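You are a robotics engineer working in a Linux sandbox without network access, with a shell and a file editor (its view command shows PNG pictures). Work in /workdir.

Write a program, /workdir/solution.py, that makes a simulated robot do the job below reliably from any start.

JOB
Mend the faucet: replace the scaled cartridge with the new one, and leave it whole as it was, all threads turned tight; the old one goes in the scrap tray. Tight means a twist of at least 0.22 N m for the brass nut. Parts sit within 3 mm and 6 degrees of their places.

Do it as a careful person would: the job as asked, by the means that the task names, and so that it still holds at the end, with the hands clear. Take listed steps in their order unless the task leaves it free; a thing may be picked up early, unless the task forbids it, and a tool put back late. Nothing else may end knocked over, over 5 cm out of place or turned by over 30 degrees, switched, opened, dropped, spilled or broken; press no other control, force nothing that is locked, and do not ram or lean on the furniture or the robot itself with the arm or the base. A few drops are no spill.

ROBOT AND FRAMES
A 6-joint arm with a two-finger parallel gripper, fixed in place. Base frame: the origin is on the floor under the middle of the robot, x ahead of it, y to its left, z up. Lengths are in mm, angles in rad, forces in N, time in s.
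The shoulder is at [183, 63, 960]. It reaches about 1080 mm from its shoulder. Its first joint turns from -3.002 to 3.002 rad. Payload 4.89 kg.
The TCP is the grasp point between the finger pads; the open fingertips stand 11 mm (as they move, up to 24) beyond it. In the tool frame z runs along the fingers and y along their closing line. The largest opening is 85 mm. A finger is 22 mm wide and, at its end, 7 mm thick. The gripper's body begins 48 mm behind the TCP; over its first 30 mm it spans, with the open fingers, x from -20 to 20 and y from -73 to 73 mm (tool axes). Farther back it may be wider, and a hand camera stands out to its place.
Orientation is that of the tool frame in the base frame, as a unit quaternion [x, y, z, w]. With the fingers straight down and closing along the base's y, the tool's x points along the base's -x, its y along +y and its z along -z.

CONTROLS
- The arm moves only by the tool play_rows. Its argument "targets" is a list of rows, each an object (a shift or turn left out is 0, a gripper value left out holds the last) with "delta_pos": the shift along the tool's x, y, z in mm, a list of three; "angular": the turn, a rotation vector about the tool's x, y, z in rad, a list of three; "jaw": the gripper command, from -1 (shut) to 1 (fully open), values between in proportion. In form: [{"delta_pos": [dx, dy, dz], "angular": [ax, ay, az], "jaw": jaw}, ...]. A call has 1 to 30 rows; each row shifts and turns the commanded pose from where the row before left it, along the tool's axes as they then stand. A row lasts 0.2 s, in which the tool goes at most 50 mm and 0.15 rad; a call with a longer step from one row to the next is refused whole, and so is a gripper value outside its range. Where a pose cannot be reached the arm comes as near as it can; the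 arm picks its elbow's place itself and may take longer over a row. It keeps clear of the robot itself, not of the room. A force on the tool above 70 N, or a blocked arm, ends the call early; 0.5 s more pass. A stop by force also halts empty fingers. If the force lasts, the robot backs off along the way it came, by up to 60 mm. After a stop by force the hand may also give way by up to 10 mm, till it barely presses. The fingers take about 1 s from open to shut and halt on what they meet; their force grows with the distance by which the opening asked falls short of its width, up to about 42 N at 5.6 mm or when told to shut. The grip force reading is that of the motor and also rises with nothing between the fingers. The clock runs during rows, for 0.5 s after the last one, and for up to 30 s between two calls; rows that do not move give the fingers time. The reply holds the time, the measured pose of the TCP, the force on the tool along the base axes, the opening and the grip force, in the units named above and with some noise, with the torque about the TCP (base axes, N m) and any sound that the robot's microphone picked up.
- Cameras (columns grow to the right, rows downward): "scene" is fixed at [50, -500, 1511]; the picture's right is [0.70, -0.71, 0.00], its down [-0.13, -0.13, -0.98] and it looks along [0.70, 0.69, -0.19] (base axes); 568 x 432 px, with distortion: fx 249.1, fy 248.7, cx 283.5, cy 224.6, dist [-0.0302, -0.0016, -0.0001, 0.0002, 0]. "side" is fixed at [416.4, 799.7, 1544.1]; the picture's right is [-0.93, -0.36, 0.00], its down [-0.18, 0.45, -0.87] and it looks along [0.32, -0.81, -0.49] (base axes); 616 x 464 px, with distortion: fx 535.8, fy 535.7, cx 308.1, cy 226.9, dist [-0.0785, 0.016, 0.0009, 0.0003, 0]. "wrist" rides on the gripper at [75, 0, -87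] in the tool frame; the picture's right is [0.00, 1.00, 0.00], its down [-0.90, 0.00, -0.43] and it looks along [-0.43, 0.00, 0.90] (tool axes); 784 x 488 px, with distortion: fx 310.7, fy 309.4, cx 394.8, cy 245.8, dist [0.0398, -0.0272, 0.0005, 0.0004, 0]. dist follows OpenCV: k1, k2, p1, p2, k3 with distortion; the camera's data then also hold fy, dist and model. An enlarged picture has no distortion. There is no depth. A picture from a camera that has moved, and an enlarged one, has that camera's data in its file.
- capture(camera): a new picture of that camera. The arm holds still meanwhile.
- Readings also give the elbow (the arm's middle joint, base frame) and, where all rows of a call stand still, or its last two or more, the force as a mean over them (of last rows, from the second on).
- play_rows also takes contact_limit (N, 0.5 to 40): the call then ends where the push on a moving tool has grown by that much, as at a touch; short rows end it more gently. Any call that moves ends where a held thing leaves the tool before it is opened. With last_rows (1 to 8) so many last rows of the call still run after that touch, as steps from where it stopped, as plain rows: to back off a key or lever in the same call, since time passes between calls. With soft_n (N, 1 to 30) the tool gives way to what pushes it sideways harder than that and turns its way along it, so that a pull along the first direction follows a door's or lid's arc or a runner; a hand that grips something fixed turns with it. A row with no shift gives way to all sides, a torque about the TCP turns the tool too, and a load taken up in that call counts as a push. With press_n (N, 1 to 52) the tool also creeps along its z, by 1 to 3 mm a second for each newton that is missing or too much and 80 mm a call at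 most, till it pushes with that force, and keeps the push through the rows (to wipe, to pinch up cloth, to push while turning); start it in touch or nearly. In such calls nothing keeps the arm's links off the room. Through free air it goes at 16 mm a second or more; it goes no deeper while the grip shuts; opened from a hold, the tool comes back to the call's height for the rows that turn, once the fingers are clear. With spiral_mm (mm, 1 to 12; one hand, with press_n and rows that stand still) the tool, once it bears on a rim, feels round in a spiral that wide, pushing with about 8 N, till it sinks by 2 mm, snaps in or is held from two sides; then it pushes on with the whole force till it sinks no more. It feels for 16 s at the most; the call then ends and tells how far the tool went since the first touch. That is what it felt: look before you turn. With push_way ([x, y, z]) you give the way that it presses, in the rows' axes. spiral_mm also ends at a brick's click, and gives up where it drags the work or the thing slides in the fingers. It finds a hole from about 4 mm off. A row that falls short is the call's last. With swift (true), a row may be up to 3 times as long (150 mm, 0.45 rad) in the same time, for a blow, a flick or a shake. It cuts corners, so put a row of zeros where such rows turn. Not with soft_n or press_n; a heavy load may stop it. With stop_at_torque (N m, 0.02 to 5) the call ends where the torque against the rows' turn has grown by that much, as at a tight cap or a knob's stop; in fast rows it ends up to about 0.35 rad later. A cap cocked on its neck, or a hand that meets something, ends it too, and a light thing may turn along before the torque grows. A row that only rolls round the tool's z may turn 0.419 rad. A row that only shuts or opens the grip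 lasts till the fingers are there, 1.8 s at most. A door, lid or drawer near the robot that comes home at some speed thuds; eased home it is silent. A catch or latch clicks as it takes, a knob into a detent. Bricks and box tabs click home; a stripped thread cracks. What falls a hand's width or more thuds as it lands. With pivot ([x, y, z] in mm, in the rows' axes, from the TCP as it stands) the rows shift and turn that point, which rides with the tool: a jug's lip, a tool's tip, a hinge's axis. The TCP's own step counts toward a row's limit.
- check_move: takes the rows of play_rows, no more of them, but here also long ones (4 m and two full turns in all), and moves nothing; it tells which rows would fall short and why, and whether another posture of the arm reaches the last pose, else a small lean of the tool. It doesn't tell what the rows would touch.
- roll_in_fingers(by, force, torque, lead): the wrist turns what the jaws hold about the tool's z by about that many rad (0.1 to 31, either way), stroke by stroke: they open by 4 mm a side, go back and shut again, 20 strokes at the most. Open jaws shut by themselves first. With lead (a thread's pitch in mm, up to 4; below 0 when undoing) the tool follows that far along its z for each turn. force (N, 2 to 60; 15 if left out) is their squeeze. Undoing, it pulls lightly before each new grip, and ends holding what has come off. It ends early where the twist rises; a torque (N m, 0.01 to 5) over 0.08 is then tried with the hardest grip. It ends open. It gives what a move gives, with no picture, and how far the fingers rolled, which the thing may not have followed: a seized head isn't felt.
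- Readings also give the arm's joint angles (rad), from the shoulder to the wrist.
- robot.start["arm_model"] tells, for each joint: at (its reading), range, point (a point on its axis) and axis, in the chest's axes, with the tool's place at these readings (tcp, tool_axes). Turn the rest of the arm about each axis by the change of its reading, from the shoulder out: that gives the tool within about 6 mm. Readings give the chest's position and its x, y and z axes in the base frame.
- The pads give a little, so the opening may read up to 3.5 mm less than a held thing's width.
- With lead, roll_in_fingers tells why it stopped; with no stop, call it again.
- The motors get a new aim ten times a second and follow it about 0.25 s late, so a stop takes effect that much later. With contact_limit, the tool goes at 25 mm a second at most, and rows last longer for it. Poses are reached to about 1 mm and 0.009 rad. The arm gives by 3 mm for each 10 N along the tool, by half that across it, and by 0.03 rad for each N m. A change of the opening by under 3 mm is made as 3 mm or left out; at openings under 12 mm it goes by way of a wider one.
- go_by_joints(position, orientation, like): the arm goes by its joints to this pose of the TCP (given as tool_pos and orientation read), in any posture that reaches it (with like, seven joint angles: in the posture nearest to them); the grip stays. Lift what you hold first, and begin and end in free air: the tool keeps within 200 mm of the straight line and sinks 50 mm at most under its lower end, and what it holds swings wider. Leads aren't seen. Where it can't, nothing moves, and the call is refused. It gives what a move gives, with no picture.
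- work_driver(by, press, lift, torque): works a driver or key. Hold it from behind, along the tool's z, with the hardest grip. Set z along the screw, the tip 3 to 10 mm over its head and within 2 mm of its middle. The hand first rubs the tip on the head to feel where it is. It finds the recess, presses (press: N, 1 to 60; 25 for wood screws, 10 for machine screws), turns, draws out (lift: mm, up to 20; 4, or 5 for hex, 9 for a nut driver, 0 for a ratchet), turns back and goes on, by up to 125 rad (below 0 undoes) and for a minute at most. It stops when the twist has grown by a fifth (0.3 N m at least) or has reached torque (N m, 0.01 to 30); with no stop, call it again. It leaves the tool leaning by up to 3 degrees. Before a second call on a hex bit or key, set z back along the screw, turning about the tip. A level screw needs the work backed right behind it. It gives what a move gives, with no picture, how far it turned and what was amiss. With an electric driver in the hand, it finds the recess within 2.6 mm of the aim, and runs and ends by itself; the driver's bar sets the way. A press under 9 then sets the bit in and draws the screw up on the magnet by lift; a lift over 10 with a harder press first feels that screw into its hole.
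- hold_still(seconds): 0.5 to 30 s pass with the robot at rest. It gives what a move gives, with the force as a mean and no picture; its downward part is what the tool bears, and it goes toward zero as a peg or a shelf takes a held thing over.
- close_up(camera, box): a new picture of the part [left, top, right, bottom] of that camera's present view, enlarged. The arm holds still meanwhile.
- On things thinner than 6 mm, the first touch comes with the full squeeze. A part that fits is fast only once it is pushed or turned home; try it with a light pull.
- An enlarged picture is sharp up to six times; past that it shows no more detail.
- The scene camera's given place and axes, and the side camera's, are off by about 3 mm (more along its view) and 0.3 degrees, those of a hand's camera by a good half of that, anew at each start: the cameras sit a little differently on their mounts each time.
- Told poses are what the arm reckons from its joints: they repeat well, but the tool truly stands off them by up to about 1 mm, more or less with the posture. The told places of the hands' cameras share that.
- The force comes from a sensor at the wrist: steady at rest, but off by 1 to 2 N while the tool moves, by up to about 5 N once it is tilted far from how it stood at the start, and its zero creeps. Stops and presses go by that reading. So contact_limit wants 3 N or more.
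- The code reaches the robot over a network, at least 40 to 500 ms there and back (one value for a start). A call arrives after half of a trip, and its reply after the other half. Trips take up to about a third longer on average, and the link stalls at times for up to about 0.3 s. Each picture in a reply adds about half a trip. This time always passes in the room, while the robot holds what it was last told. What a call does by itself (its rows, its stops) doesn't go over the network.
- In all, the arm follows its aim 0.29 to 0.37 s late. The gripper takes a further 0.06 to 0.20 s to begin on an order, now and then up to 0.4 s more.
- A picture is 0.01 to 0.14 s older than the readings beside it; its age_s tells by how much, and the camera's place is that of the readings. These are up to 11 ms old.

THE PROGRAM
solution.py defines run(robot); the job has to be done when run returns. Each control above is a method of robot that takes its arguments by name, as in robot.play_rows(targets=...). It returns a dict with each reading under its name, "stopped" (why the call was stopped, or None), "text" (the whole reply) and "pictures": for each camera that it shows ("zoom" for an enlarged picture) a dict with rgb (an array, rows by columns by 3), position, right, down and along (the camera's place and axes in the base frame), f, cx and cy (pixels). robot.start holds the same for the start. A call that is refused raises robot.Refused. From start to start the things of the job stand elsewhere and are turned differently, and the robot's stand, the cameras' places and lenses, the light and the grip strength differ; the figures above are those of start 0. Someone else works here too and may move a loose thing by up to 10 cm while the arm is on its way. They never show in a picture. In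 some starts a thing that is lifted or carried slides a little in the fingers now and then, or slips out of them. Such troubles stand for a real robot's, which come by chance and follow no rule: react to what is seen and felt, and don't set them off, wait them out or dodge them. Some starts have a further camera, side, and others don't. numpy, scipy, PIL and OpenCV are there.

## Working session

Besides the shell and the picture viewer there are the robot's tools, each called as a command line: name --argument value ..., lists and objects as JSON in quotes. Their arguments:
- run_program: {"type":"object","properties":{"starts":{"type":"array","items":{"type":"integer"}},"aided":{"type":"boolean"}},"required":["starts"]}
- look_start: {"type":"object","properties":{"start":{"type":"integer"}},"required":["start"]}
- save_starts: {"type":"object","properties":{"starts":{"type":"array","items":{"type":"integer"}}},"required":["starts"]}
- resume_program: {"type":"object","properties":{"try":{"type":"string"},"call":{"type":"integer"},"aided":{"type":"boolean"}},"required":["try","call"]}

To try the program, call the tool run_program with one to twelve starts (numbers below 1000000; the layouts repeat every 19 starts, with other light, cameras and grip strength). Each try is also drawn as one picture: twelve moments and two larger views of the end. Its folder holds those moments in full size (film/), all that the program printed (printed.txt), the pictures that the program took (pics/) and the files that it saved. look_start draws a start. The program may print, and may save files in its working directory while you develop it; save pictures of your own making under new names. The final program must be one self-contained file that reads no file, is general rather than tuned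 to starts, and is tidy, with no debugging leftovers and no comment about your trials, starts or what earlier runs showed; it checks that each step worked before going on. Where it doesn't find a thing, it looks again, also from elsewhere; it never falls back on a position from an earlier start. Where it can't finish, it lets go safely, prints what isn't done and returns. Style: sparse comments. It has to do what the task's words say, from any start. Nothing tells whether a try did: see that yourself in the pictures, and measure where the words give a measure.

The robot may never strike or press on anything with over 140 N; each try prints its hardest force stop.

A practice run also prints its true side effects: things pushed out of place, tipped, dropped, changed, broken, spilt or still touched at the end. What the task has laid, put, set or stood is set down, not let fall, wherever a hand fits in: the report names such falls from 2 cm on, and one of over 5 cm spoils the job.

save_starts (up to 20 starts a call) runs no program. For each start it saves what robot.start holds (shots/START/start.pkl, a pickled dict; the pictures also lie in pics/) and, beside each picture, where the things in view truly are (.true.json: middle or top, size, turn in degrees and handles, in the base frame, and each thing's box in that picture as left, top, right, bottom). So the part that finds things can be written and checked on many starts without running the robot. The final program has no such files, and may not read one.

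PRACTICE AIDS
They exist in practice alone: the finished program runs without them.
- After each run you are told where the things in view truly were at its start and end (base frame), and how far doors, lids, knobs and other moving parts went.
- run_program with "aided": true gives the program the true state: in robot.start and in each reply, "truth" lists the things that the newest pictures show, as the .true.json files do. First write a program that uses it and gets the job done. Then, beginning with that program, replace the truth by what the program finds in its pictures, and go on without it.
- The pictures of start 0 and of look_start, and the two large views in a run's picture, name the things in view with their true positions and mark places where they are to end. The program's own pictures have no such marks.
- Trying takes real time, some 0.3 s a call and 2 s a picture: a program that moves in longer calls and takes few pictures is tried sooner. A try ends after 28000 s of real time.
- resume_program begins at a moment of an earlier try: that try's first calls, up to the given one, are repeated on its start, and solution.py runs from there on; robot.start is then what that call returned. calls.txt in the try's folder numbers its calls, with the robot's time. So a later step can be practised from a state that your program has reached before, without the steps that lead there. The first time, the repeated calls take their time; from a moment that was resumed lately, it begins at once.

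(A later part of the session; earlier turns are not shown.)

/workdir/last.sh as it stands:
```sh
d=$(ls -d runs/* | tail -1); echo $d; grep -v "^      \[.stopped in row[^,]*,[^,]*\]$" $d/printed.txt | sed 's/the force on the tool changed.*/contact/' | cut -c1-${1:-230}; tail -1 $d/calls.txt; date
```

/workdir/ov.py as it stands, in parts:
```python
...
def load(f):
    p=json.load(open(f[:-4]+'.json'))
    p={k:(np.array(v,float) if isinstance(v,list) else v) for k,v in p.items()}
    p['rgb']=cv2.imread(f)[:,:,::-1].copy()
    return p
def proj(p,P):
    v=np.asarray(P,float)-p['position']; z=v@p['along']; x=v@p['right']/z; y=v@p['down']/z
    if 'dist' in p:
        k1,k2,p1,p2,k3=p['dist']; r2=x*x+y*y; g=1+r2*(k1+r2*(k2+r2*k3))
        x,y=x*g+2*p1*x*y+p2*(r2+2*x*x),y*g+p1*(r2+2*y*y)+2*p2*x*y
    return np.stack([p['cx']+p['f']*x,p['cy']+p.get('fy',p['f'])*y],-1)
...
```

run_program --starts '[9]' --aided true

```text
start 9: the program crashed; ended at 36 s after 20 calls; force stops 0; side effects: none; picture: runs/016_start9/film.png
truly, at the start (base frame, mm): new cartridge middle [795.0, 464.0, 917.0], turned -53.0 degrees; faucet dome middle [661.0, 562.0, 990.0], turned -45.0 degrees; faucet lever middle [637.0, 586.0, 1034.0], turned -45.0 degrees; scaled cartridge middle [661.0, 562.0, 995.0], turned -45.0 degrees; scrap tray top [428.0, 774.0, 884.0], turned 45.0 degrees
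truly, at the end (base frame, mm): new cartridge middle [795.0, 464.0, 917.0], turned -53.0 degrees; faucet dome middle [661.0, 562.0, 990.0], turned -45.0 degrees; faucet lever middle [637.0, 586.0, 1034.0], turned -45.0 degrees; scaled cartridge middle [661.0, 562.0, 995.0], turned -45.0 degrees; scrap tray top [428.0, 774.0, 884.0], turned 45.0 degrees; kitchen faucet middle [615.0, 608.0, 942.0], turned -45.0 degrees; toe kick panel middle [757.0, 728.0, 888.0], turned -45.0 degrees; charged battery gauge button middle [779.0, 843.0, 895.0], slid to -0.0 (shut 0.0, open 2.0); left cleat screw middle [988.0, 620.0, 932.0], slid to 0.0 (shut 0.0, open 22.0); scrap tray middle [428.0, 774.0, 894.0], turned 45.0 degrees; salvaged batten middle [983.0, 474.0, 899.0], turned -47.0 degrees; glue block middle [608.0, 891.0, 897.0], turned -40.0 degrees; charged battery middle [811.0, 896.0, 906.0], turned -138.0 degrees; hanging cleat middle [1061.0, 552.0, 899.0], turned -43.0 degrees; glue gun trigger middle [1032.0, 808.0, 1015.0], slid to -0.0 (shut 0.0, open 12.0)
truly, parts that move: charged battery gauge button slides from 0 (shut) to 2 (open) mm: -0 at the start, -0 to -0 on the way, -0 at the end; left cleat screw slides from 0 (shut) to 22 (open) mm: 0 at the start, 0 to 0 on the way, 0 at the end; left batten screw slides from 0 (shut) to 22 (open) mm: 22 at the start, 22 to 22 on the way, 22 at the end; middle cleat screw slides from 0 (shut) to 22 (open) mm: 0 at the start, 0 to 0 on the way, 0 at the end; glue gun trigger slides from 0 (shut) to 12 (open) mm: -0 at the start, -0 to -0 on the way, -0 at the end
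go t=2.1 p=[228.7, 404.9, 1232.0] yaw=223.0 F=[1.9, -0.3, 0.2] T=[0.02, 0.26, 0.06] op=85.1 gf=0.0 j6=0.084 ['out of reach, approached as far as the arm can: row 7 (row 7: the arm would meet the robot']
go t=3.1 p=[229.9, 403.9, 1231.7] yaw=223.0 F=[1.1, -0.2, 0.0] T=[0.01, 0.15, 0.03] op=85.1 gf=0.1 j6=0.08 ['out of reach, approached as far as the arm can: row 1 (row 1: the arm would meet the robot']
go t=7.1 p=[708.5, 338.7, 1151.4] yaw=207.7 F=[1.4, 0.3, -0.4] T=[-0.04, 0.2, 0.02] op=85.1 gf=0.0 j6=-0.183 
     TRUE zone kitchen faucet [615.0, 608.0, 942.0] -45.0 0 [880.0, 1004.0] rel [-42.3 282.3 208.8]
go t=9.8 p=[609.2, 532.0, 1120.9] yaw=213.5 F=[0.4, -0.2, 0.5] T=[0.03, 0.06, 0.0] op=85.1 gf=0.1 j6=0.009 
     TRUE lever0 scrap tray [428.0, 774.0, 894.0] 45.0 0 [880.0, 908.0] rel [ 17.7 301.8 226.9]
go t=15.2 p=[661.3, 561.4, 1081.1] yaw=64.6 F=[0.5, 0.3, -0.5] T=[-0.05, 0.06, 0.01] op=85.1 gf=0.0 j6=2.601 
go t=18.5 p=[661.3, 561.3, 1080.5] yaw=156.5 F=[0.4, -0.3, -0.6] T=[0.02, 0.08, -0.01] op=85.1 gf=0.1 j6=0.998 
go t=21.7 p=[661.3, 562.3, 1080.9] yaw=245.0 F=[0.5, -0.1, -0.6] T=[0.01, 0.08, 0.0] op=85.1 gf=0.0 j6=-0.546 
go t=24.9 p=[661.3, 562.2, 1081.2] yaw=334.0 F=[0.6, -0.1, 0.6] T=[0.0, 0.08, -0.01] op=85.1 gf=0.0 j6=-2.1 
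go t=31.7 p=[661.4, 561.7, 1073.0] yaw=135.0 F=[1.1, 0.9, -0.2] T=[-0.14, 0.15, 0.02] op=0.0 gf=31.1 j6=1.375 ['mean force: [1.1, 0.44, -0.4]']
touchtop t=34.3 p=[661.1, 561.8, 1064.5] yaw=135.0 F=[0.7, 0.7, -0.2] T=[-0.1, 0.1, 0.03] op=0.0 gf=31.9 j6=1.375 ['stopped in row 10: the force on the tool changed by as much as was asked; the commanded po']
go t=35.8 p=[661.6, 562.1, 1075.1] yaw=134.9 F=[0.9, 0.0, -0.5] T=[-0.02, 0.14, 0.0] op=70.5 gf=0.0 j6=1.375 ['mean force: [0.93, 0.14, -0.35]']
Traceback (most recent call last):
  File "solution.py", line 78, in run
    try: job(a,robot)
         ~~~^^^^^^^^^
  File "solution.py", line 125, in job
    spots[n]=at(best[1],B); taken.append(best[1][:2])
                ~~~~^^^
TypeError: 'NoneType' object is not subscriptable
```

```bash
cd /workdir; bash last.sh 210 | grep -v "^go \|^jaw\|^roll" | head -150
```

```text
runs/016_start9
     TRUE zone kitchen faucet [615.0, 608.0, 942.0] -45.0 0 [880.0, 1004.0] rel [-42.3 282.3 208.8]
     TRUE lever0 scrap tray [428.0, 774.0, 894.0] 45.0 0 [880.0, 908.0] rel [ 17.7 301.8 226.9]
touchtop t=34.3 p=[661.1, 561.8, 1064.5] yaw=135.0 F=[0.7, 0.7, -0.2] T=[-0.1, 0.1, 0.03] op=0.0 gf=31.9 j6=1.375 ['stopped in row 10: contact
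Traceback (most recent call last):
  File "solution.py", line 78, in run
    try: job(a,robot)
         ~~~^^^^^^^^^
  File "solution.py", line 125, in job
    spots[n]=at(best[1],B); taken.append(best[1][:2])
                ~~~~^^^
TypeError: 'NoneType' object is not subscriptable
20 35.8 s play_rows
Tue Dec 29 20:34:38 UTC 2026
```

```bash
cd /workdir && ls && cat aided1.py && cat ov.py && cat last.sh && cat mont.py
```

```text
__pycache__
aided1.py
last.sh
lib.py
mont.py
my
ov.py
pics
runs
shots
solution.py
start0
import numpy as np, pickle
from scipy.spatial.transform import Rotation as Rot
UP=np.array([0,0,1.])
def unit(a): return np.array([np.cos(a),np.sin(a),0.])
def wrap(a,p=2*np.pi): return (a+p/2)%p-p/2
def turned(rv): return Rot.from_rotvec(rv).as_matrix()
def facing(yaw,lean=(0,0,0)):
    x=unit(yaw); return turned(lean)@np.column_stack([x,np.cross(-UP,x),-UP])
def at(xy,z): return np.array([xy[0],xy[1],z],float)
class Arm:
    def __init__(s,robot):
        s.robot=robot; s.now=robot.start; s.data=[]
        s.pivot=np.array(robot.start['arm_model']['point'][0][:2])
        w=robot.start['pictures']['wrist']; s.lens=w
        s.cam_at=s.rot.T@(w['position']-s.pos); s.cam_axes=s.rot.T@np.column_stack([w['right'],w['down'],w['along']])
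        s.aim=s.state(); s.truth={}
    @property
    def pos(s): return np.array(s.now['tool_pos'],float)
    @property
    def rot(s): return Rot.from_quat(s.now['orientation']).as_matrix()
    def state(s):
        R=s.rot; k=np.cross(-UP,R[:,2]); n=np.linalg.norm(k)
        lean=k/max(n,1e-9)*np.arctan2(n,-R[2,2]); x=turned(-lean)@R[:,0]
        j=s.now['joint angles']; g=j[0]+np.pi-j[-1]
        return np.r_[s.pos,g+wrap(np.arctan2(x[1],x[0])-g),lean[:2]]
    def mid(s,xy):
        d=np.array(xy[:2])-s.pivot
        return np.arctan2(d[1],d[0])-np.arcsin(134/np.linalg.norm(d))+np.pi
    def play(s,rows,tag='',**kw):
        r=s.now=s.robot.play_rows(targets=rows,**kw)
        st=s.state()
        ex=[l for l in r['text'].split('\n') if l.split(':')[0] not in ('clock','tool_pos','orientation','wrist_force','torque','opening','grasp_force','joint angles','elbow','chest position','chest axes','joints allow a turn about the tool\'s z of')]
        print(f"{tag} t={r['clock']} p={r['tool_pos']} yaw={np.degrees(st[3]):.1f} F={r['wrist_force']} T={r['torque']} op={r['opening']} gf={r['grasp_force']} j6={r['joint angles'][-1]}",[e[:90] for e in ex] or '')
        return r
    def go(s,pos=None,yaw=None,lean=None,step=45,turn=0.14,jaw=None,still=0,free=True,tag='go',**kw):
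        a=s.aim.copy(); b=a.copy()
        if pos is not None: b[:3]=pos
        if yaw is not None: b[3]=yaw
        b[4:]=0 if lean is None else lean[:2]
        d=b-a
        n=max(1,int(np.ceil(max(np.linalg.norm(d[:3])/step,np.linalg.norm(d[3:])/turn))))
        Rs=[facing(q[3],[*q[4:],0]) for q in (a+d*i/n for i in range(n+1))]
        rows=[{'delta_pos':(Rs[i].T@d[:3]/n).tolist(),'angular':Rot.from_matrix(Rs[i].T@Rs[i+1]).as_rotvec().tolist()} for i in range(n)]+[{} for _ in range(still)]
        if jaw is not None: rows[0]['jaw']=float(np.clip(jaw/42.5-1,-1,1))
        for i in range(0,len(rows),30):
            r=s.play(rows[i:i+30],tag,**kw)
            if r['stopped'] or 'out of reach' in r['text']:
                s.aim=s.state(); return r
        s.aim=b+(0.3*(s.state()-b) if free else 0)
        return r
    def roll(s,by,**kw):
        n=int(np.ceil(abs(by)/0.4)); r=s.play([{'angular':[0,0,by/n]}]*n,'roll',**kw); s.aim[3]-=by; return r
    def jaw(s,mm): return s.play([{'jaw':float(np.clip(mm/42.5-1,-1,1))}],f'jaw{mm}')
    def shot(s,tag,pt=None,half=45):
        if pt is None:
            r=s.robot.capture(camera='wrist'); p=r['pictures']['wrist']
        else:
            v=s.cam_axes.T@(s.rot.T@(pt-s.pos)-s.cam_at); L=s.lens; H,W=L['rgb'].shape[:2]
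            h=min(half*L['f']/v[2],H/2); w=h*W/H
            u=np.clip(L['cx']+L['f']*v[0]/v[2],w,W-w); q=np.clip(L['cy']+L['f']*v[1]/v[2],h,H-h)
            r=s.robot.close_up(camera='wrist',box=[int(u-w),int(q-h),int(u+w),int(q+h)]); p=r['pictures']['zoom']
        T={}
        for t in r['truth']:
            if 'centre' in t and 'size' in t: T[t['name']]=t
        for n,t in T.items():
            o=s.truth.get(n)
            if o is None and n in NAMES or o and (np.abs(np.subtract(o['centre'],t['centre'])).max()>1 or abs(o['yaw']-t['yaw'])>1 or abs(o['tilt']-t['tilt'])>0):
                print('     TRUE',tag,n,t['centre'],t['yaw'],t['tilt'],t['foot_top_z'],'rel',np.round(s.rot.T@(t['centre']-s.pos),1))
        s.truth.update(T)
        s.data.append(dict(tag=tag,pic=p,now={k:v for k,v in s.now.items() if k not in('pictures','truth')},truth=T))
NAMES=['faucet lever','faucet dome','brass nut','scaled cartridge','new cartridge','scrap tray','kitchen faucet']
GRIP={'faucet lever':25,'faucet dome':26,'brass nut':25.5,'scaled cartridge':62,'new cartridge':62}
WIDE={'faucet lever':40,'faucet dome':55,'brass nut':47,'scaled cartridge':24,'new cartridge':24}
TALL={'faucet lever':26,'faucet dome':32,'brass nut':23,'scaled cartridge':74,'new cartridge':74}
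class Lost(Exception): pass
def run(robot):
    a=Arm(robot)
    try: job(a,robot)
    except Lost as e:
        print('LOST',e)
        a.go(at(a.pos,1040),jaw=85); a.shot('lost'); robot.hold_still(seconds=2); a.shot('lost'); robot.capture(camera='scene')
    finally: pickle.dump(a.data,open('data.pkl','wb'))
def job(a,robot):
    B=880
    for t in robot.start['truth']:
        if 'centre' in t and 'size' in t: a.truth[t['name']]=t
    az=np.arctan2(a.pos[1],a.pos[0])
    def survey(az,tag):
        p=at(a.pivot,1230)+420*unit(az)
        a.go(p,az+np.pi,-0.35*unit(az+np.pi/2)); a.shot(tag)
    survey(az,'survey0')
    d=np.array(a.truth['faucet dome']['centre'][:2])-a.pivot; az=np.arctan2(d[1],d[0])
    survey(az,'survey1')
    def foot(n):
        t=a.truth[n]; c=at(t['centre'],t['foot_top_z'][0])
        return c+33.7*unit(np.radians(t['yaw']))*(n=='faucet lever')
    F=foot('faucet dome'); head=np.radians(a.truth['faucet lever']['yaw'])+np.pi
    V=unit(head); U=unit(head-np.pi/2)
    a.shot('slab',at(F,960),150)
    def near(y,xy,per=2*np.pi): m=a.mid(xy); return m+wrap(y-m,per)
    def ceil(xy): return 718+np.sqrt(max(812**2-(np.sqrt(np.sum((xy[:2]-a.pivot)**2)-134**2)-100)**2,0))
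    Z=at(F,0)-230*V
    R=Z[:2]-a.pivot; az=np.arctan2(R[1],R[0])
    a.go(at(Z,1150)-130*unit(az),az+np.pi); a.shot('zone')
    a.go(at(F,1120)-60*unit(az),a.mid(F)); a.shot('lever0',at(F,1041),60)
    m=a.mid(F)
    for k in (-2.6,-1.0,0.55,2.1):
        a.go(at(F,1080),m+k); a.shot('cal',at(F,1041),28)
    F=foot('faucet dome')
    a.go(at(F,1072),near(head,F,np.pi),jaw=0,still=5)
    a.go(at(F,1055),step=1.5,contact_limit=4,tag='touchtop')
    a.go(at(F,1075),jaw=70,still=3)
    N=foot('new cartridge')
    taken=[N[:2]]; spots={}
    for n in ('brass nut','faucet dome','faucet lever'):
        best=None
        for u in range(-50,81,10):
            for v in range(-130,-460,-10):
                p=F+u*U+v*V
                pts=[p[:2]]+([p[:2]+70*V[:2]] if n=='faucet lever' else [])
                if n=='faucet lever' and v>-190: continue
                if np.linalg.norm(p[:2]-a.pivot)>845 or min(np.linalg.norm(q-t) for q in pts for t in taken)<92: continue
                c=np.hypot(1.5*(u-15),v)
                if best is None or c<best[0]: best=c,p
        spots[n]=at(best[1],B); taken.append(best[1][:2])
    print(spots)
    def check(n,r):
        if r['stopped'] or abs(a.now['opening']-WIDE[n])>5: raise Lost(f"{n}: {r['stopped']}")
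    def hand(n,tag): a.shot(tag+':'+n,a.pos+UP*(TALL[n]/2-GRIP[n]),50)
    def travel(xy,z,yaw,**kw):
        p=a.aim[:3].copy(); rs=[]
        way=[at(p,min(z,ceil(p)))]
        L=np.linalg.norm(xy[:2]-p[:2])
        for q in (p+(at(xy,0)-at(p,0))*t for t in (0.5,1)): way.append(at(q,min(z,ceil(q))))
        if z>p[2]+2:
            r=a.go(way[0],**kw)
            if r['stopped']: return r
        return a.go(way[-1],yaw,**kw)
    def park(n,p,yaw,floor=B):
        check(n,travel(p,max(a.aim[2],1040+GRIP[n]*(n!='scaled cartridge')),yaw,step=30))
        check(n,a.go(at(p,floor+GRIP[n]+18),step=30))
        hand(n,'down')
        a.go(at(p,floor+GRIP[n]-12),step=2,contact_limit=4,tag='set')
        a.jaw(WIDE[n]+22)
        a.go(at(p,floor+TALL[n]+40),step=25,jaw=85)
        a.shot('parked:'+n,at(p,floor+TALL[n]/2),55)
    def pick(n,yaw):
        for k in range(3):
            p=foot(n); travel(p,1060,near(yaw(),p,per[n]),jaw=85)
            a.go(at(p,B+TALL[n]+40))
            a.shot('pick:'+n,at(p,B+TALL[n]/2),55)
            if np.linalg.norm(foot(n)-p)<3: break
            print('MOVED',n)
        if a.truth[n]['tilt']>5: raise Lost(n+' is tipped')
        a.go(at(p,B+GRIP[n]),near(yaw(),p,per[n]),step=15,jaw=WIDE[n]+22)
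        a.jaw(0); check(n,a.now); hand(n,'grip')
    per={'faucet lever':np.pi,'faucet dome':2*np.pi,'brass nut':np.pi/6,'new cartridge':0.01}
    # lever
    n='faucet lever'
    a.go(at(F,1015+GRIP[n]),step=15); a.jaw(0); hand(n,'grip')
    for i in range(8):
        r=a.go(a.aim[:3]+3*UP,step=1.5,still=2,free=False,tag='pull')
        if r.get('heard'): break
    check(n,a.go(at(F,1040+GRIP[n]),step=10)); hand(n,'up')
    park(n,spots[n],a.aim[3])
    n='faucet dome'; dy=a.mid(F)
    travel(F,1070,dy); a.shot('on:'+n,at(F,1000),45)
    a.go(at(F,974+GRIP[n]),step=20); a.jaw(0); hand(n,'grip')
    check(n,a.go(at(F,1040+GRIP[n]),step=10)); hand(n,'up')
    park(n,spots[n],dy)
    n='brass nut'
    travel(F,1060,dy); a.shot('on:'+n,at(F,995),45)
    flat=lambda: np.radians(a.truth['brass nut']['yaw']+15)
    y=m-2.62+wrap(flat()-m+2.62,np.pi/6); S=np.radians(300)
    a.go(at(F,976+GRIP[n]),y,step=15,jaw=60)
    z=976+GRIP[n]; done=0
    for k in range(7):
        a.jaw(0)
        if k==0:
            for i in range(6): a.go(yaw=a.aim[3]+0.03,still=2,free=False,tag='break')
            a.go(at(F,z+2.5+S/np.pi),y+S,free=False,tag='undo',still=2)
        else: a.go(at(F,z+2.5+S/np.pi),y+S,free=False,tag='undo',still=2)
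        r=a.go(at(F,z+6+S/np.pi),step=2,still=3,free=False,tag='tug')
        a.shot('undo',a.pos,50)
        if a.pos[2]>z+S/np.pi+4: break
        z+=S/np.pi
        a.go(at(F,z),free=False); a.jaw(58); a.roll(S)
    check(n,a.go(at(F,1040+GRIP[n]),step=10)); hand(n,'up')
    park(n,spots[n],a.mid(spots[n]))
    n='scaled cartridge'
    T=at(a.truth['scrap tray']['centre'],884)
    travel(F,1065,dy); a.shot('on:'+n,at(F,995),45)
    a.go(at(F,958+GRIP[n]),step=15,jaw=46); a.jaw(0); hand(n,'grip')
    a.go(a.aim[:3]+10*UP,step=2,still=3,free=False,tag='pull')
    check(n,a.go(at(F,1012+GRIP[n]),step=10)); hand(n,'up')
    check(n,travel(T,1012+GRIP[n],a.mid(T),step=30)); a.shot('tray')
    T=at(a.truth['scrap tray']['centre'],884)
    park(n,T,a.mid(T),884)
    n='new cartridge'
    travel(F,1060,dy); a.shot('seat',at(F,985),40)
    pick(n,lambda:a.mid(foot(n)))
    check(n,travel(F,1003+GRIP[n],dy,step=30)); 
    check(n,a.go(at(F,995+GRIP[n]),step=4)); hand(n,'over')
    a.go(at(F,970+GRIP[n]),step=2,free=False,still=3,tag='ins')
    a.go(at(F,935+GRIP[n]),step=2,free=False,contact_limit=25,tag='ins')
    hand(n,'in')
    a.jaw(46); a.go(at(F,1065),step=15); a.jaw(0)
    a.go(at(F,1045),step=1.5,contact_limit=4,tag='touchstem')
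    a.go(at(F,1065),jaw=85,still=3);a.shot('on:'+n,at(F,995),45)
    n='brass nut'
    pick(n,flat)
    y=m+2.62
    check(n,travel(F,1040+GRIP[n],y,step=30)); check(n,a.go(at(F,1036+GRIP[n]),step=4)); hand(n,'over')
    a.go(at(F,975+GRIP[n]),step=3,contact_limit=6,tag='nut on'); hand(n,'in')
    z=a.pos[2]; tot=0
    for k in range(3):
        if k: a.jaw(58); a.roll(-S); a.go(at(F,z)); a.jaw(0)
        z-=S/np.pi
        r=a.go(at(F,z-2*(k==0)),y-S,free=False,stop_at_torque=0.4,tag='screw',still=2); tot+=y-a.state()[3]
    a.jaw(58); a.roll(-S); a.go(at(F,z)); a.jaw(0)
    a.go(at(F,z-0.7),y-2.2,free=False,stop_at_torque=0.4,tag='screw',still=2)
    r=a.go(at(F,z-1.3),y-4,turn=0.03,free=False,stop_at_torque=0.3,tag='tight')
    print('TOTAL',tot+y-a.state()[3]); a.play([{}]*3,'still')
    a.jaw(70); a.go(at(F,1060),step=20,jaw=85); a.shot('on:'+n,at(F,995),45)
    n='faucet dome'
    pick(n,lambda:dy)
    check(n,travel(F,1040+GRIP[n],dy,step=30)); check(n,a.go(at(F,1036+GRIP[n]),step=4)); hand(n,'over')
    a.go(at(F,965+GRIP[n]),step=3,contact_limit=6,tag='dome on'); hand(n,'in')
    a.jaw(85); a.go(at(F,1060),step=20); a.shot('on:'+n,at(F,995),45)
    n='faucet lever'
    pick(n,lambda:np.radians(a.truth[n]['yaw']))
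    y=near(a.aim[3]+head-np.pi-np.radians(a.truth[n]['yaw']),F)
    check(n,travel(F,1040+GRIP[n],y,step=30)); check(n,a.go(at(F,1036+GRIP[n]),step=4)); hand(n,'over')
    a.go(at(F,1005+GRIP[n]),step=2,contact_limit=5,tag='lever on')
    for i in range(8):
        r=a.go(a.aim[:3]-2*UP,step=1,still=2,free=False,tag='push')
        if r.get('heard'): break
    a.go(a.pos,free=False)
    a.jaw(70); a.go(at(F,1075),step=15); a.jaw(0)
    a.go(at(F,1055),step=1.5,contact_limit=4,tag='touchtop')
    a.go(at(F,1085),jaw=85,still=3); a.shot('end',at(F,1020),60)
    a.go(at(F,1150)-200*unit(a.mid(F)+np.pi))
import json,cv2,numpy as np
def load(f):
    p=json.load(open(f[:-4]+'.json'))
    p={k:(np.array(v,float) if isinstance(v,list) else v) for k,v in p.items()}
    p['rgb']=cv2.imread(f)[:,:,::-1].copy()
    return p
def proj(p,P):
    v=np.asarray(P,float)-p['position']; z=v@p['along']; x=v@p['right']/z; y=v@p['down']/z
    if 'dist' in p:
        k1,k2,p1,p2,k3=p['dist']; r2=x*x+y*y; g=1+r2*(k1+r2*(k2+r2*k3))
        x,y=x*g+2*p1*x*y+p2*(r2+2*x*x),y*g+p1*(r2+2*y*y)+2*p2*x*y
    return np.stack([p['cx']+p['f']*x,p['cy']+p.get('fy',p['f'])*y],-1)
def circ(c,r,z,n=90):
    t=np.linspace(0,2*np.pi,n,endpoint=False)
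    return np.stack([c[0]+r*np.cos(t),c[1]+r*np.sin(t),np.full(n,z,float)],1)
def draw(p,c,rings,s=2):
    im=cv2.resize(p['rgb'][:,:,::-1],None,fx=s,fy=s,interpolation=cv2.INTER_CUBIC)
    cols=[(0,255,0),(255,255,0),(255,0,255),(0,0,255),(255,128,0),(0,255,255),(255,255,255)]
    for i,(r,z) in enumerate(rings):
        for u in proj(p,circ(c,r,z)): cv2.circle(im,(int(round((u[0]+.5)*s-.5)),int(round((u[1]+.5)*s-.5))),1,cols[i%7],-1)
    return im
d=$(ls -d runs/* | tail -1); echo $d; grep -v "^      \[.stopped in row[^,]*,[^,]*\]$" $d/printed.txt | sed 's/the force on the tool changed.*/contact/' | cut -c1-${1:-230}; tail -1 $d/calls.txt; date
import sys,cv2,numpy as np,glob
# mont.py out cols width files...
out,cols,w=sys.argv[1],int(sys.argv[2]),int(sys.argv[3]); fs=sys.argv[4:]
ims=[]
for f in fs:
    im=cv2.imread(f); h=int(w*0.63); s=min(w/im.shape[1],h/im.shape[0])
    im=cv2.resize(im,None,fx=s,fy=s,interpolation=cv2.INTER_AREA if s<1 else cv2.INTER_CUBIC)
    c=np.zeros((h,w,3),np.uint8); c[:min(h,im.shape[0]),:min(w,im.shape[1])]=im[:h,:w]
    lab='/'.join(f.split('/')[-3::2]) if f.count('/')>=2 else f
    cv2.putText(c,lab,(4,14),0,0.45,(0,255,255),1); ims.append(c)
while len(ims)%cols: ims.append(ims[0]*0)
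cv2.imwrite(out,np.vstack([np.hstack(ims[i:i+cols]) for i in range(0,len(ims),cols)]))
```

View /workdir/start0/pics/000_wrist.png

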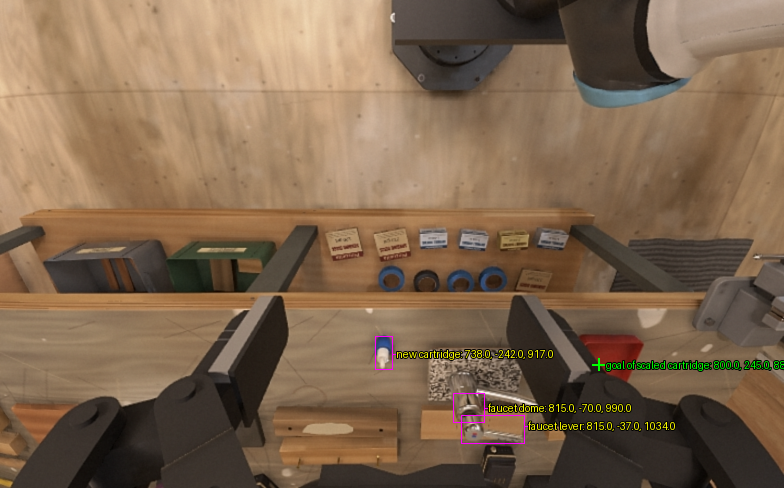

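View /workdir/start0/pics/000_scene.png

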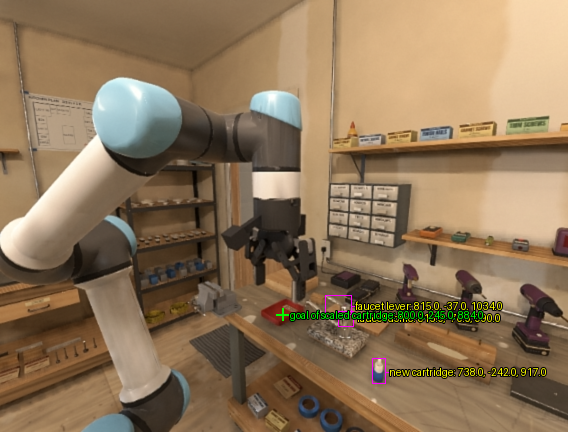

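```bash
cd /workdir && cat > lay.py <<'E'
import pickle,json,glob,numpy as np
for s in range(19):
    st=pickle.load(open(f'shots/{s}/start.pkl','rb'))
    T={}
    for f in glob.glob(f'shots/{s}/pics/*.true.json'):
        j=json.load(open(f))
        if isinstance(j,dict): j=j.get('things',j.get('truth',j))
        for t in j:
            if 'centre' in t and 'size' in t: T[t['name']]=t
    F=np.array(T['faucet dome']['centre'][:2],float); h=np.radians(T['faucet lever']['yaw'])+np.pi
    V=np.array([np.cos(h),np.sin(h)]); U=np.array([V[1],-V[0]])
    uv=lambda p:tuple(int(x) for x in np.round([(np.array(p[:2])-F)@U,(np.array(p[:2])-F)@V]))
    pv=np.array(st['arm_model']['point'][0][:2])
    print(s,'F',F,'head',round(np.degrees(h)%360),'pivot',uv(pv),'r',int(np.linalg.norm(F-pv)),{n[:9]:uv(t['centre']) for n,t in T.items() if n not in('faucet dome','faucet lever','brass nut','scaled cartridge')}, list(st['pictures']))
E
python3 lay.py; cat shots/0/pics/000_scene.true.json | head -60
```

```text
0 F [815. -70.] head 90 pivot (-755, 70) r 758 {'new cartr': (-77, -172)} ['scene', 'wrist', 'side']
1 F [765. -70.] head 90 pivot (-705, 70) r 708 {'new cartr': (45, -127)} ['scene', 'wrist', 'side']
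2 F [661. 492.] head 135 pivot (-773, 77) r 776 {'new cartr': (1, -133)} ['scene', 'wrist', 'side']
3 F [590. 492.] head 135 pivot (-723, 27) r 723 {'new cartr': (71, -115)} ['scene', 'wrist', 'side']
4 F [696. 527.] head 135 pivot (-822, 77) r 825 {'new cartr': (8, -156)} ['scene', 'wrist', 'side']
5 F [ 456. -484.] head 45 pivot (-622, 62) r 625 {'new cartr': (77, -136)} ['scene', 'wrist', 'side']
6 F [520. 492.] head 135 pivot (-673, -23) r 673 {'new cartr': (-127, -25)} ['scene', 'wrist', 'side']
7 F [555. 527.] head 135 pivot (-723, -23) r 723 {'new cartr': (37, -144)} ['scene', 'wrist', 'side']
8 F [ 491. -449.] head 45 pivot (-622, 13) r 622 {'new cartr': (-26, -168)} ['scene', 'wrist', 'side']
9 F [661. 562.] head 135 pivot (-822, 28) r 822 {'new cartr': (25, -164)} ['scene', 'wrist', 'side']
10 F [626. 527.] head 135 pivot (-773, 28) r 773 {'new cartr': (41, -117)} ['scene', 'wrist', 'side']
11 F [626. 527.] head 135 pivot (-773, 28) r 773 {'new cartr': (-32, -186)} ['scene', 'wrist', 'side']
12 F [665. -70.] head 90 pivot (-605, 70) r 609 {'new cartr': (-35, -216), 'kitchen f': (0, 65), 'scrap tra': (-15, 315)} ['scene', 'wrist', 'side']
13 F [626. 598.] head 135 pivot (-823, -23) r 823 {'new cartr': (-104, -94)} ['scene', 'wrist', 'side']
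14 F [626. 456.] head 135 pivot (-723, 78) r 726 {'new cartr': (-92, -188)} ['scene', 'wrist', 'side']
15 F [661. 492.] head 135 pivot (-773, 77) r 776 {'new cartr': (-55, -123)} ['scene', 'wrist', 'side']
16 F [555. 598.] head 135 pivot (-773, -73) r 776 {'new cartr': (48, -195)} ['scene', 'wrist', 'side']
17 F [661. 492.] head 135 pivot (-773, 77) r 776 {'new cartr': (54, -122)} ['scene', 'wrist', 'side']
18 F [661. 492.] head 135 pivot (-773, 77) r 776 {'new cartr': (46, -190)} ['scene', 'wrist', 'side']
{"time_s": 0.0, "things": [{"name": "new cartridge", "centre": [738.0, -242.0, 917.0], "size": [35.0, 35.0, 74.0], "yaw": 56.0, "tilt": 0, "foot_top_z": [880.0, 954.0], "box": [372, 358, 385, 383]}, {"name": "faucet dome", "centre": [815.0, -70.0, 990.0], "size": [55.0, 55.0, 32.0], "yaw": -90.0, "tilt": 0, "foot_top_z": [974.0, 1006.0], "box": [338, 311, 353, 326]}, {"name": "faucet lever", "centre": [815.0, -37.0, 1034.0], "size": [108.0, 40.0, 37.0], "yaw": -90.0, "tilt": 0, "foot_top_z": [1015.0, 1052.0], "box": [325, 295, 351, 314]}, {"name": "scaled cartridge", "centre": [815.0, -70.0, 995.0], "size": [35.0, 35.0, 74.0], "yaw": -90.0, "tilt": 0, "foot_top_z": [958.0, 1032.0]}, {"name": "scrap tray", "top": [800.0, 245.0, 884.0], "size": [158.0, 114.0], "yaw": 0.0}]}
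```

```bash
cd /workdir && ls runs/016_start9/pics && cat runs/016_start9/printed.txt | cut -c1-200 | head -40; ls my | head -80
```

```text
000_scene.json
000_scene.png
000_side.json
000_side.png
000_wrist.json
000_wrist.png
002_wrist.json
002_wrist.png
004_wrist.json
004_wrist.png
005_zoom.json
005_zoom.png
008_wrist.json
008_wrist.png
010_zoom.json
010_zoom.png
013_zoom.json
013_zoom.png
015_zoom.json
015_zoom.png
018_zoom.json
018_zoom.png
020_zoom.json
020_zoom.png
go t=2.1 p=[228.7, 404.9, 1232.0] yaw=223.0 F=[1.9, -0.3, 0.2] T=[0.02, 0.26, 0.06] op=85.1 gf=0.0 j6=0.084 ['out of reach, approached as far as the arm can: row 7 (row 7: the arm would meet the robot
go t=3.1 p=[229.9, 403.9, 1231.7] yaw=223.0 F=[1.1, -0.2, 0.0] T=[0.01, 0.15, 0.03] op=85.1 gf=0.1 j6=0.08 ['out of reach, approached as far as the arm can: row 1 (row 1: the arm would meet the robot'
go t=7.1 p=[708.5, 338.7, 1151.4] yaw=207.7 F=[1.4, 0.3, -0.4] T=[-0.04, 0.2, 0.02] op=85.1 gf=0.0 j6=-0.183 
     TRUE zone kitchen faucet [615.0, 608.0, 942.0] -45.0 0 [880.0, 1004.0] rel [-42.3 282.3 208.8]
go t=9.8 p=[609.2, 532.0, 1120.9] yaw=213.5 F=[0.4, -0.2, 0.5] T=[0.03, 0.06, 0.0] op=85.1 gf=0.1 j6=0.009 
     TRUE lever0 scrap tray [428.0, 774.0, 894.0] 45.0 0 [880.0, 908.0] rel [ 17.7 301.8 226.9]
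go t=15.2 p=[661.3, 561.4, 1081.1] yaw=64.6 F=[0.5, 0.3, -0.5] T=[-0.05, 0.06, 0.01] op=85.1 gf=0.0 j6=2.601 
go t=18.5 p=[661.3, 561.3, 1080.5] yaw=156.5 F=[0.4, -0.3, -0.6] T=[0.02, 0.08, -0.01] op=85.1 gf=0.1 j6=0.998 
go t=21.7 p=[661.3, 562.3, 1080.9] yaw=245.0 F=[0.5, -0.1, -0.6] T=[0.01, 0.08, 0.0] op=85.1 gf=0.0 j6=-0.546 
go t=24.9 p=[661.3, 562.2, 1081.2] yaw=334.0 F=[0.6, -0.1, 0.6] T=[0.0, 0.08, -0.01] op=85.1 gf=0.0 j6=-2.1 
go t=31.7 p=[661.4, 561.7, 1073.0] yaw=135.0 F=[1.1, 0.9, -0.2] T=[-0.14, 0.15, 0.02] op=0.0 gf=31.1 j6=1.375 ['mean force: [1.1, 0.44, -0.4]']
touchtop t=34.3 p=[661.1, 561.8, 1064.5] yaw=135.0 F=[0.7, 0.7, -0.2] T=[-0.1, 0.1, 0.03] op=0.0 gf=31.9 j6=1.375 ['stopped in row 10: the force on the tool changed by as much as was asked; the comman
go t=35.8 p=[661.6, 562.1, 1075.1] yaw=134.9 F=[0.9, 0.0, -0.5] T=[-0.02, 0.14, 0.0] op=70.5 gf=0.0 j6=1.375 ['mean force: [0.93, 0.14, -0.35]']
Traceback (most recent call last):
  File "solution.py", line 78, in run
    try: job(a,robot)
         ~~~^^^^^^^^^
  File "solution.py", line 125, in job
    spots[n]=at(best[1],B); taken.append(best[1][:2])
                ~~~~^^^
TypeError: 'NoneType' object is not subscriptable
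all_scene.png
all_side.png
all_wrist.png
m.png
```

```bash
cd /workdir && python3 mont.py my/m.png 2 780 runs/016_start9/pics/004_wrist.png runs/016_start9/pics/005_zoom.png runs/016_start9/pics/008_wrist.png runs/016_start9/pics/010_zoom.png runs/016_start9/pics/013_zoom.png runs/016_start9/pics/018_zoom.png
```

```text
(no output)
```

View /workdir/my/m.png

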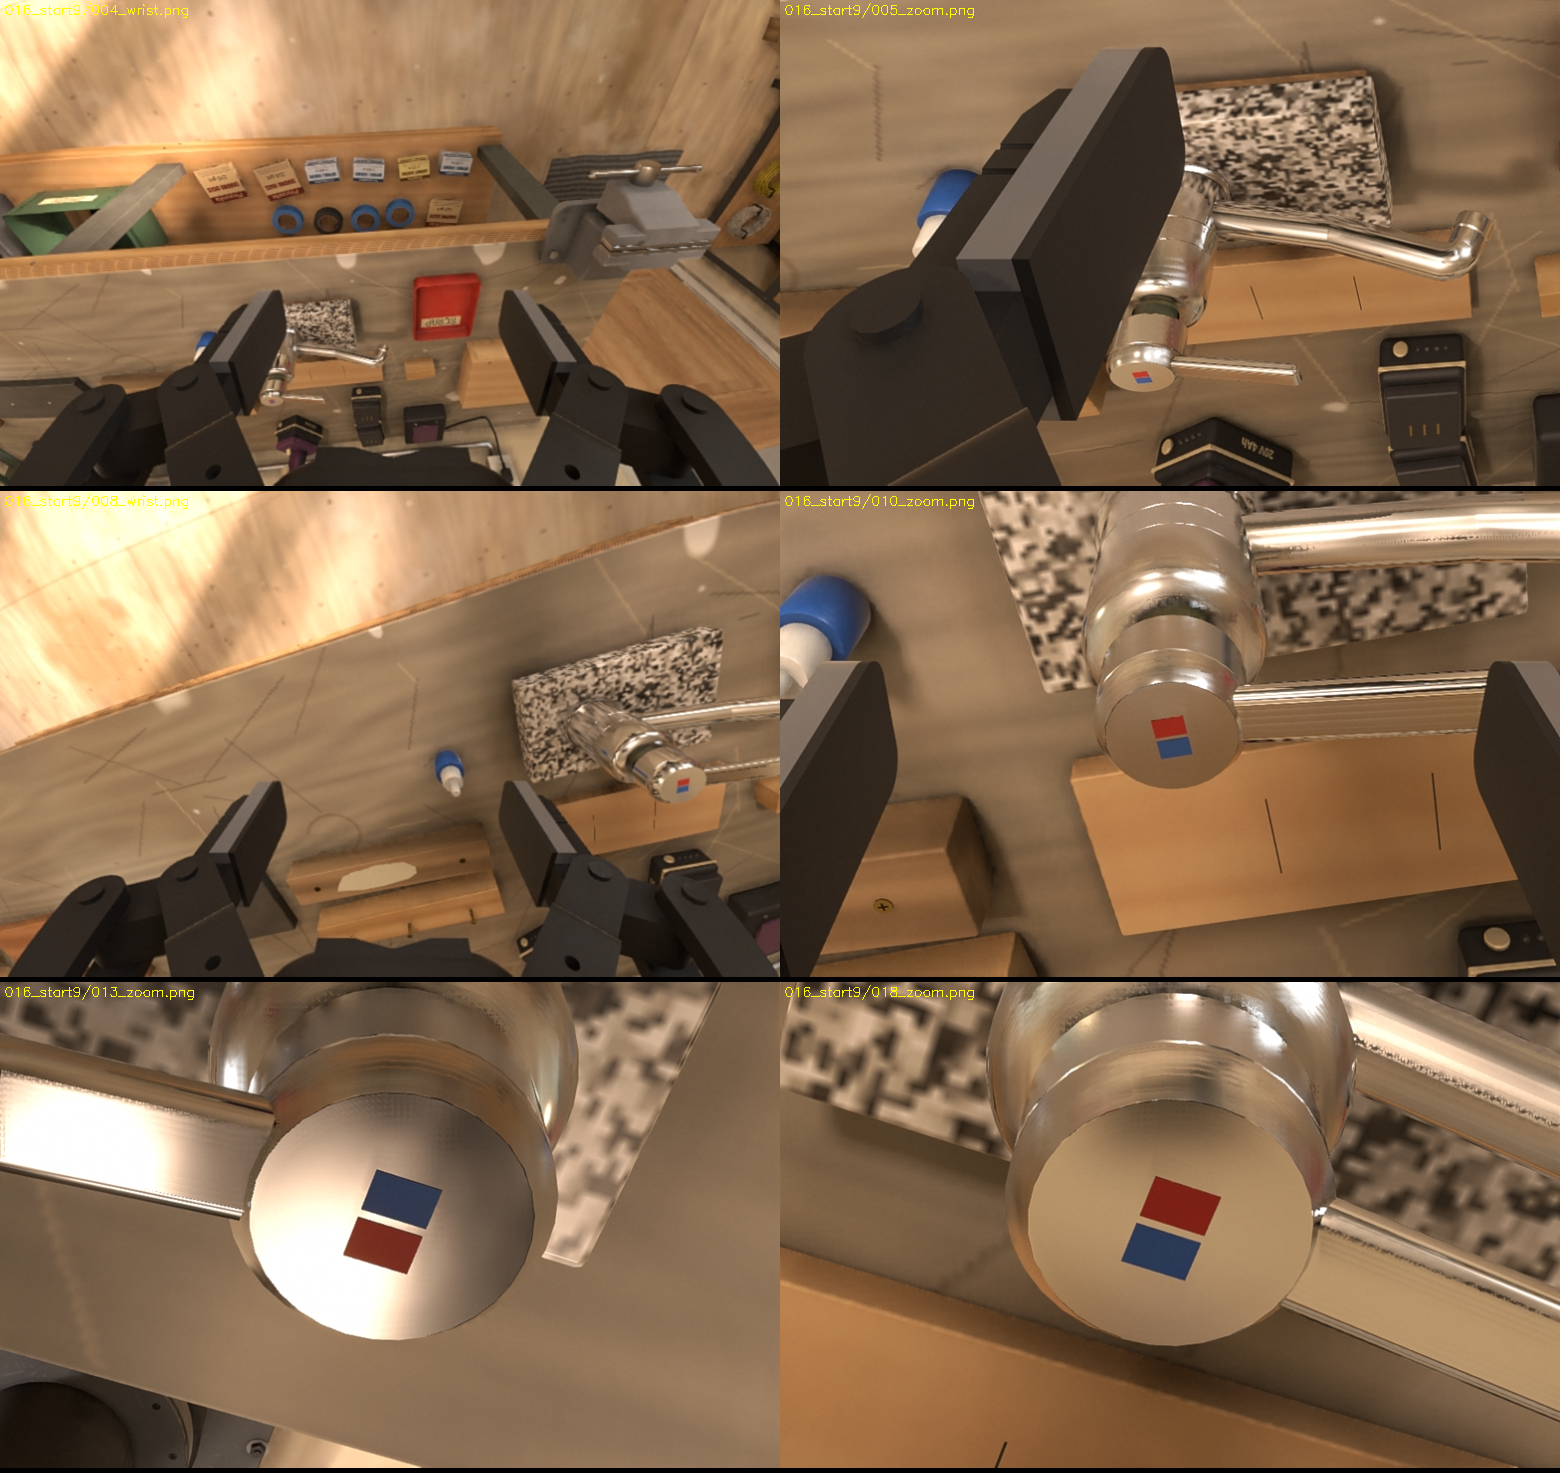

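```bash
cd /workdir && cat > ortho.py <<'E'
import pickle,json,glob,numpy as np,cv2,ov
ims=[]
for s in range(19):
    st=pickle.load(open(f'shots/{s}/start.pkl','rb'))
    T={}
    for f in glob.glob(f'shots/{s}/pics/*.true.json'):
        for t in json.load(open(f))['things']:
            if 'centre' in t and 'size' in t: T[t['name']]=t
    F=np.array(T['faucet dome']['centre'][:2],float); h=np.radians(T['faucet lever']['yaw'])+np.pi
    V=np.array([np.cos(h),np.sin(h)]); U=np.array([V[1],-V[0]])
    u,v=np.meshgrid(np.arange(260,-260,-2.),np.arange(480,-520,-2.),indexing='ij')
    P=np.concatenate([F+u[...,None]*U+v[...,None]*V,np.full(u.shape+(1,),880.)],-1)
    p=st['pictures']['side']; 
    m=ov.proj(p,P).astype(np.float32)
    im=cv2.remap(p['rgb'][:,:,::-1],m[...,0],m[...,1],cv2.INTER_LINEAR)
    pv=np.array(st['arm_model']['point'][0][:2])
    r=np.linalg.norm(P[...,:2]-pv,axis=-1)
    im[np.abs(r-860)<1.2]=(0,255,0)
    im[(np.abs(u+150)<1)&(v%20==0)]=(0,255,255)
    im[(np.abs(u)<1)&(v%100==0)]=(0,0,255)
    cv2.putText(im,str(s),(4,16),0,0.6,(0,255,255),2)
    ims.append(im)
ims.append(ims[0]*0)
cv2.imwrite('my/m.png',np.vstack([np.hstack(ims[i:i+4]) for i in range(0,20,4)]))
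E
python3 ortho.py
```

```text
(no output)
```

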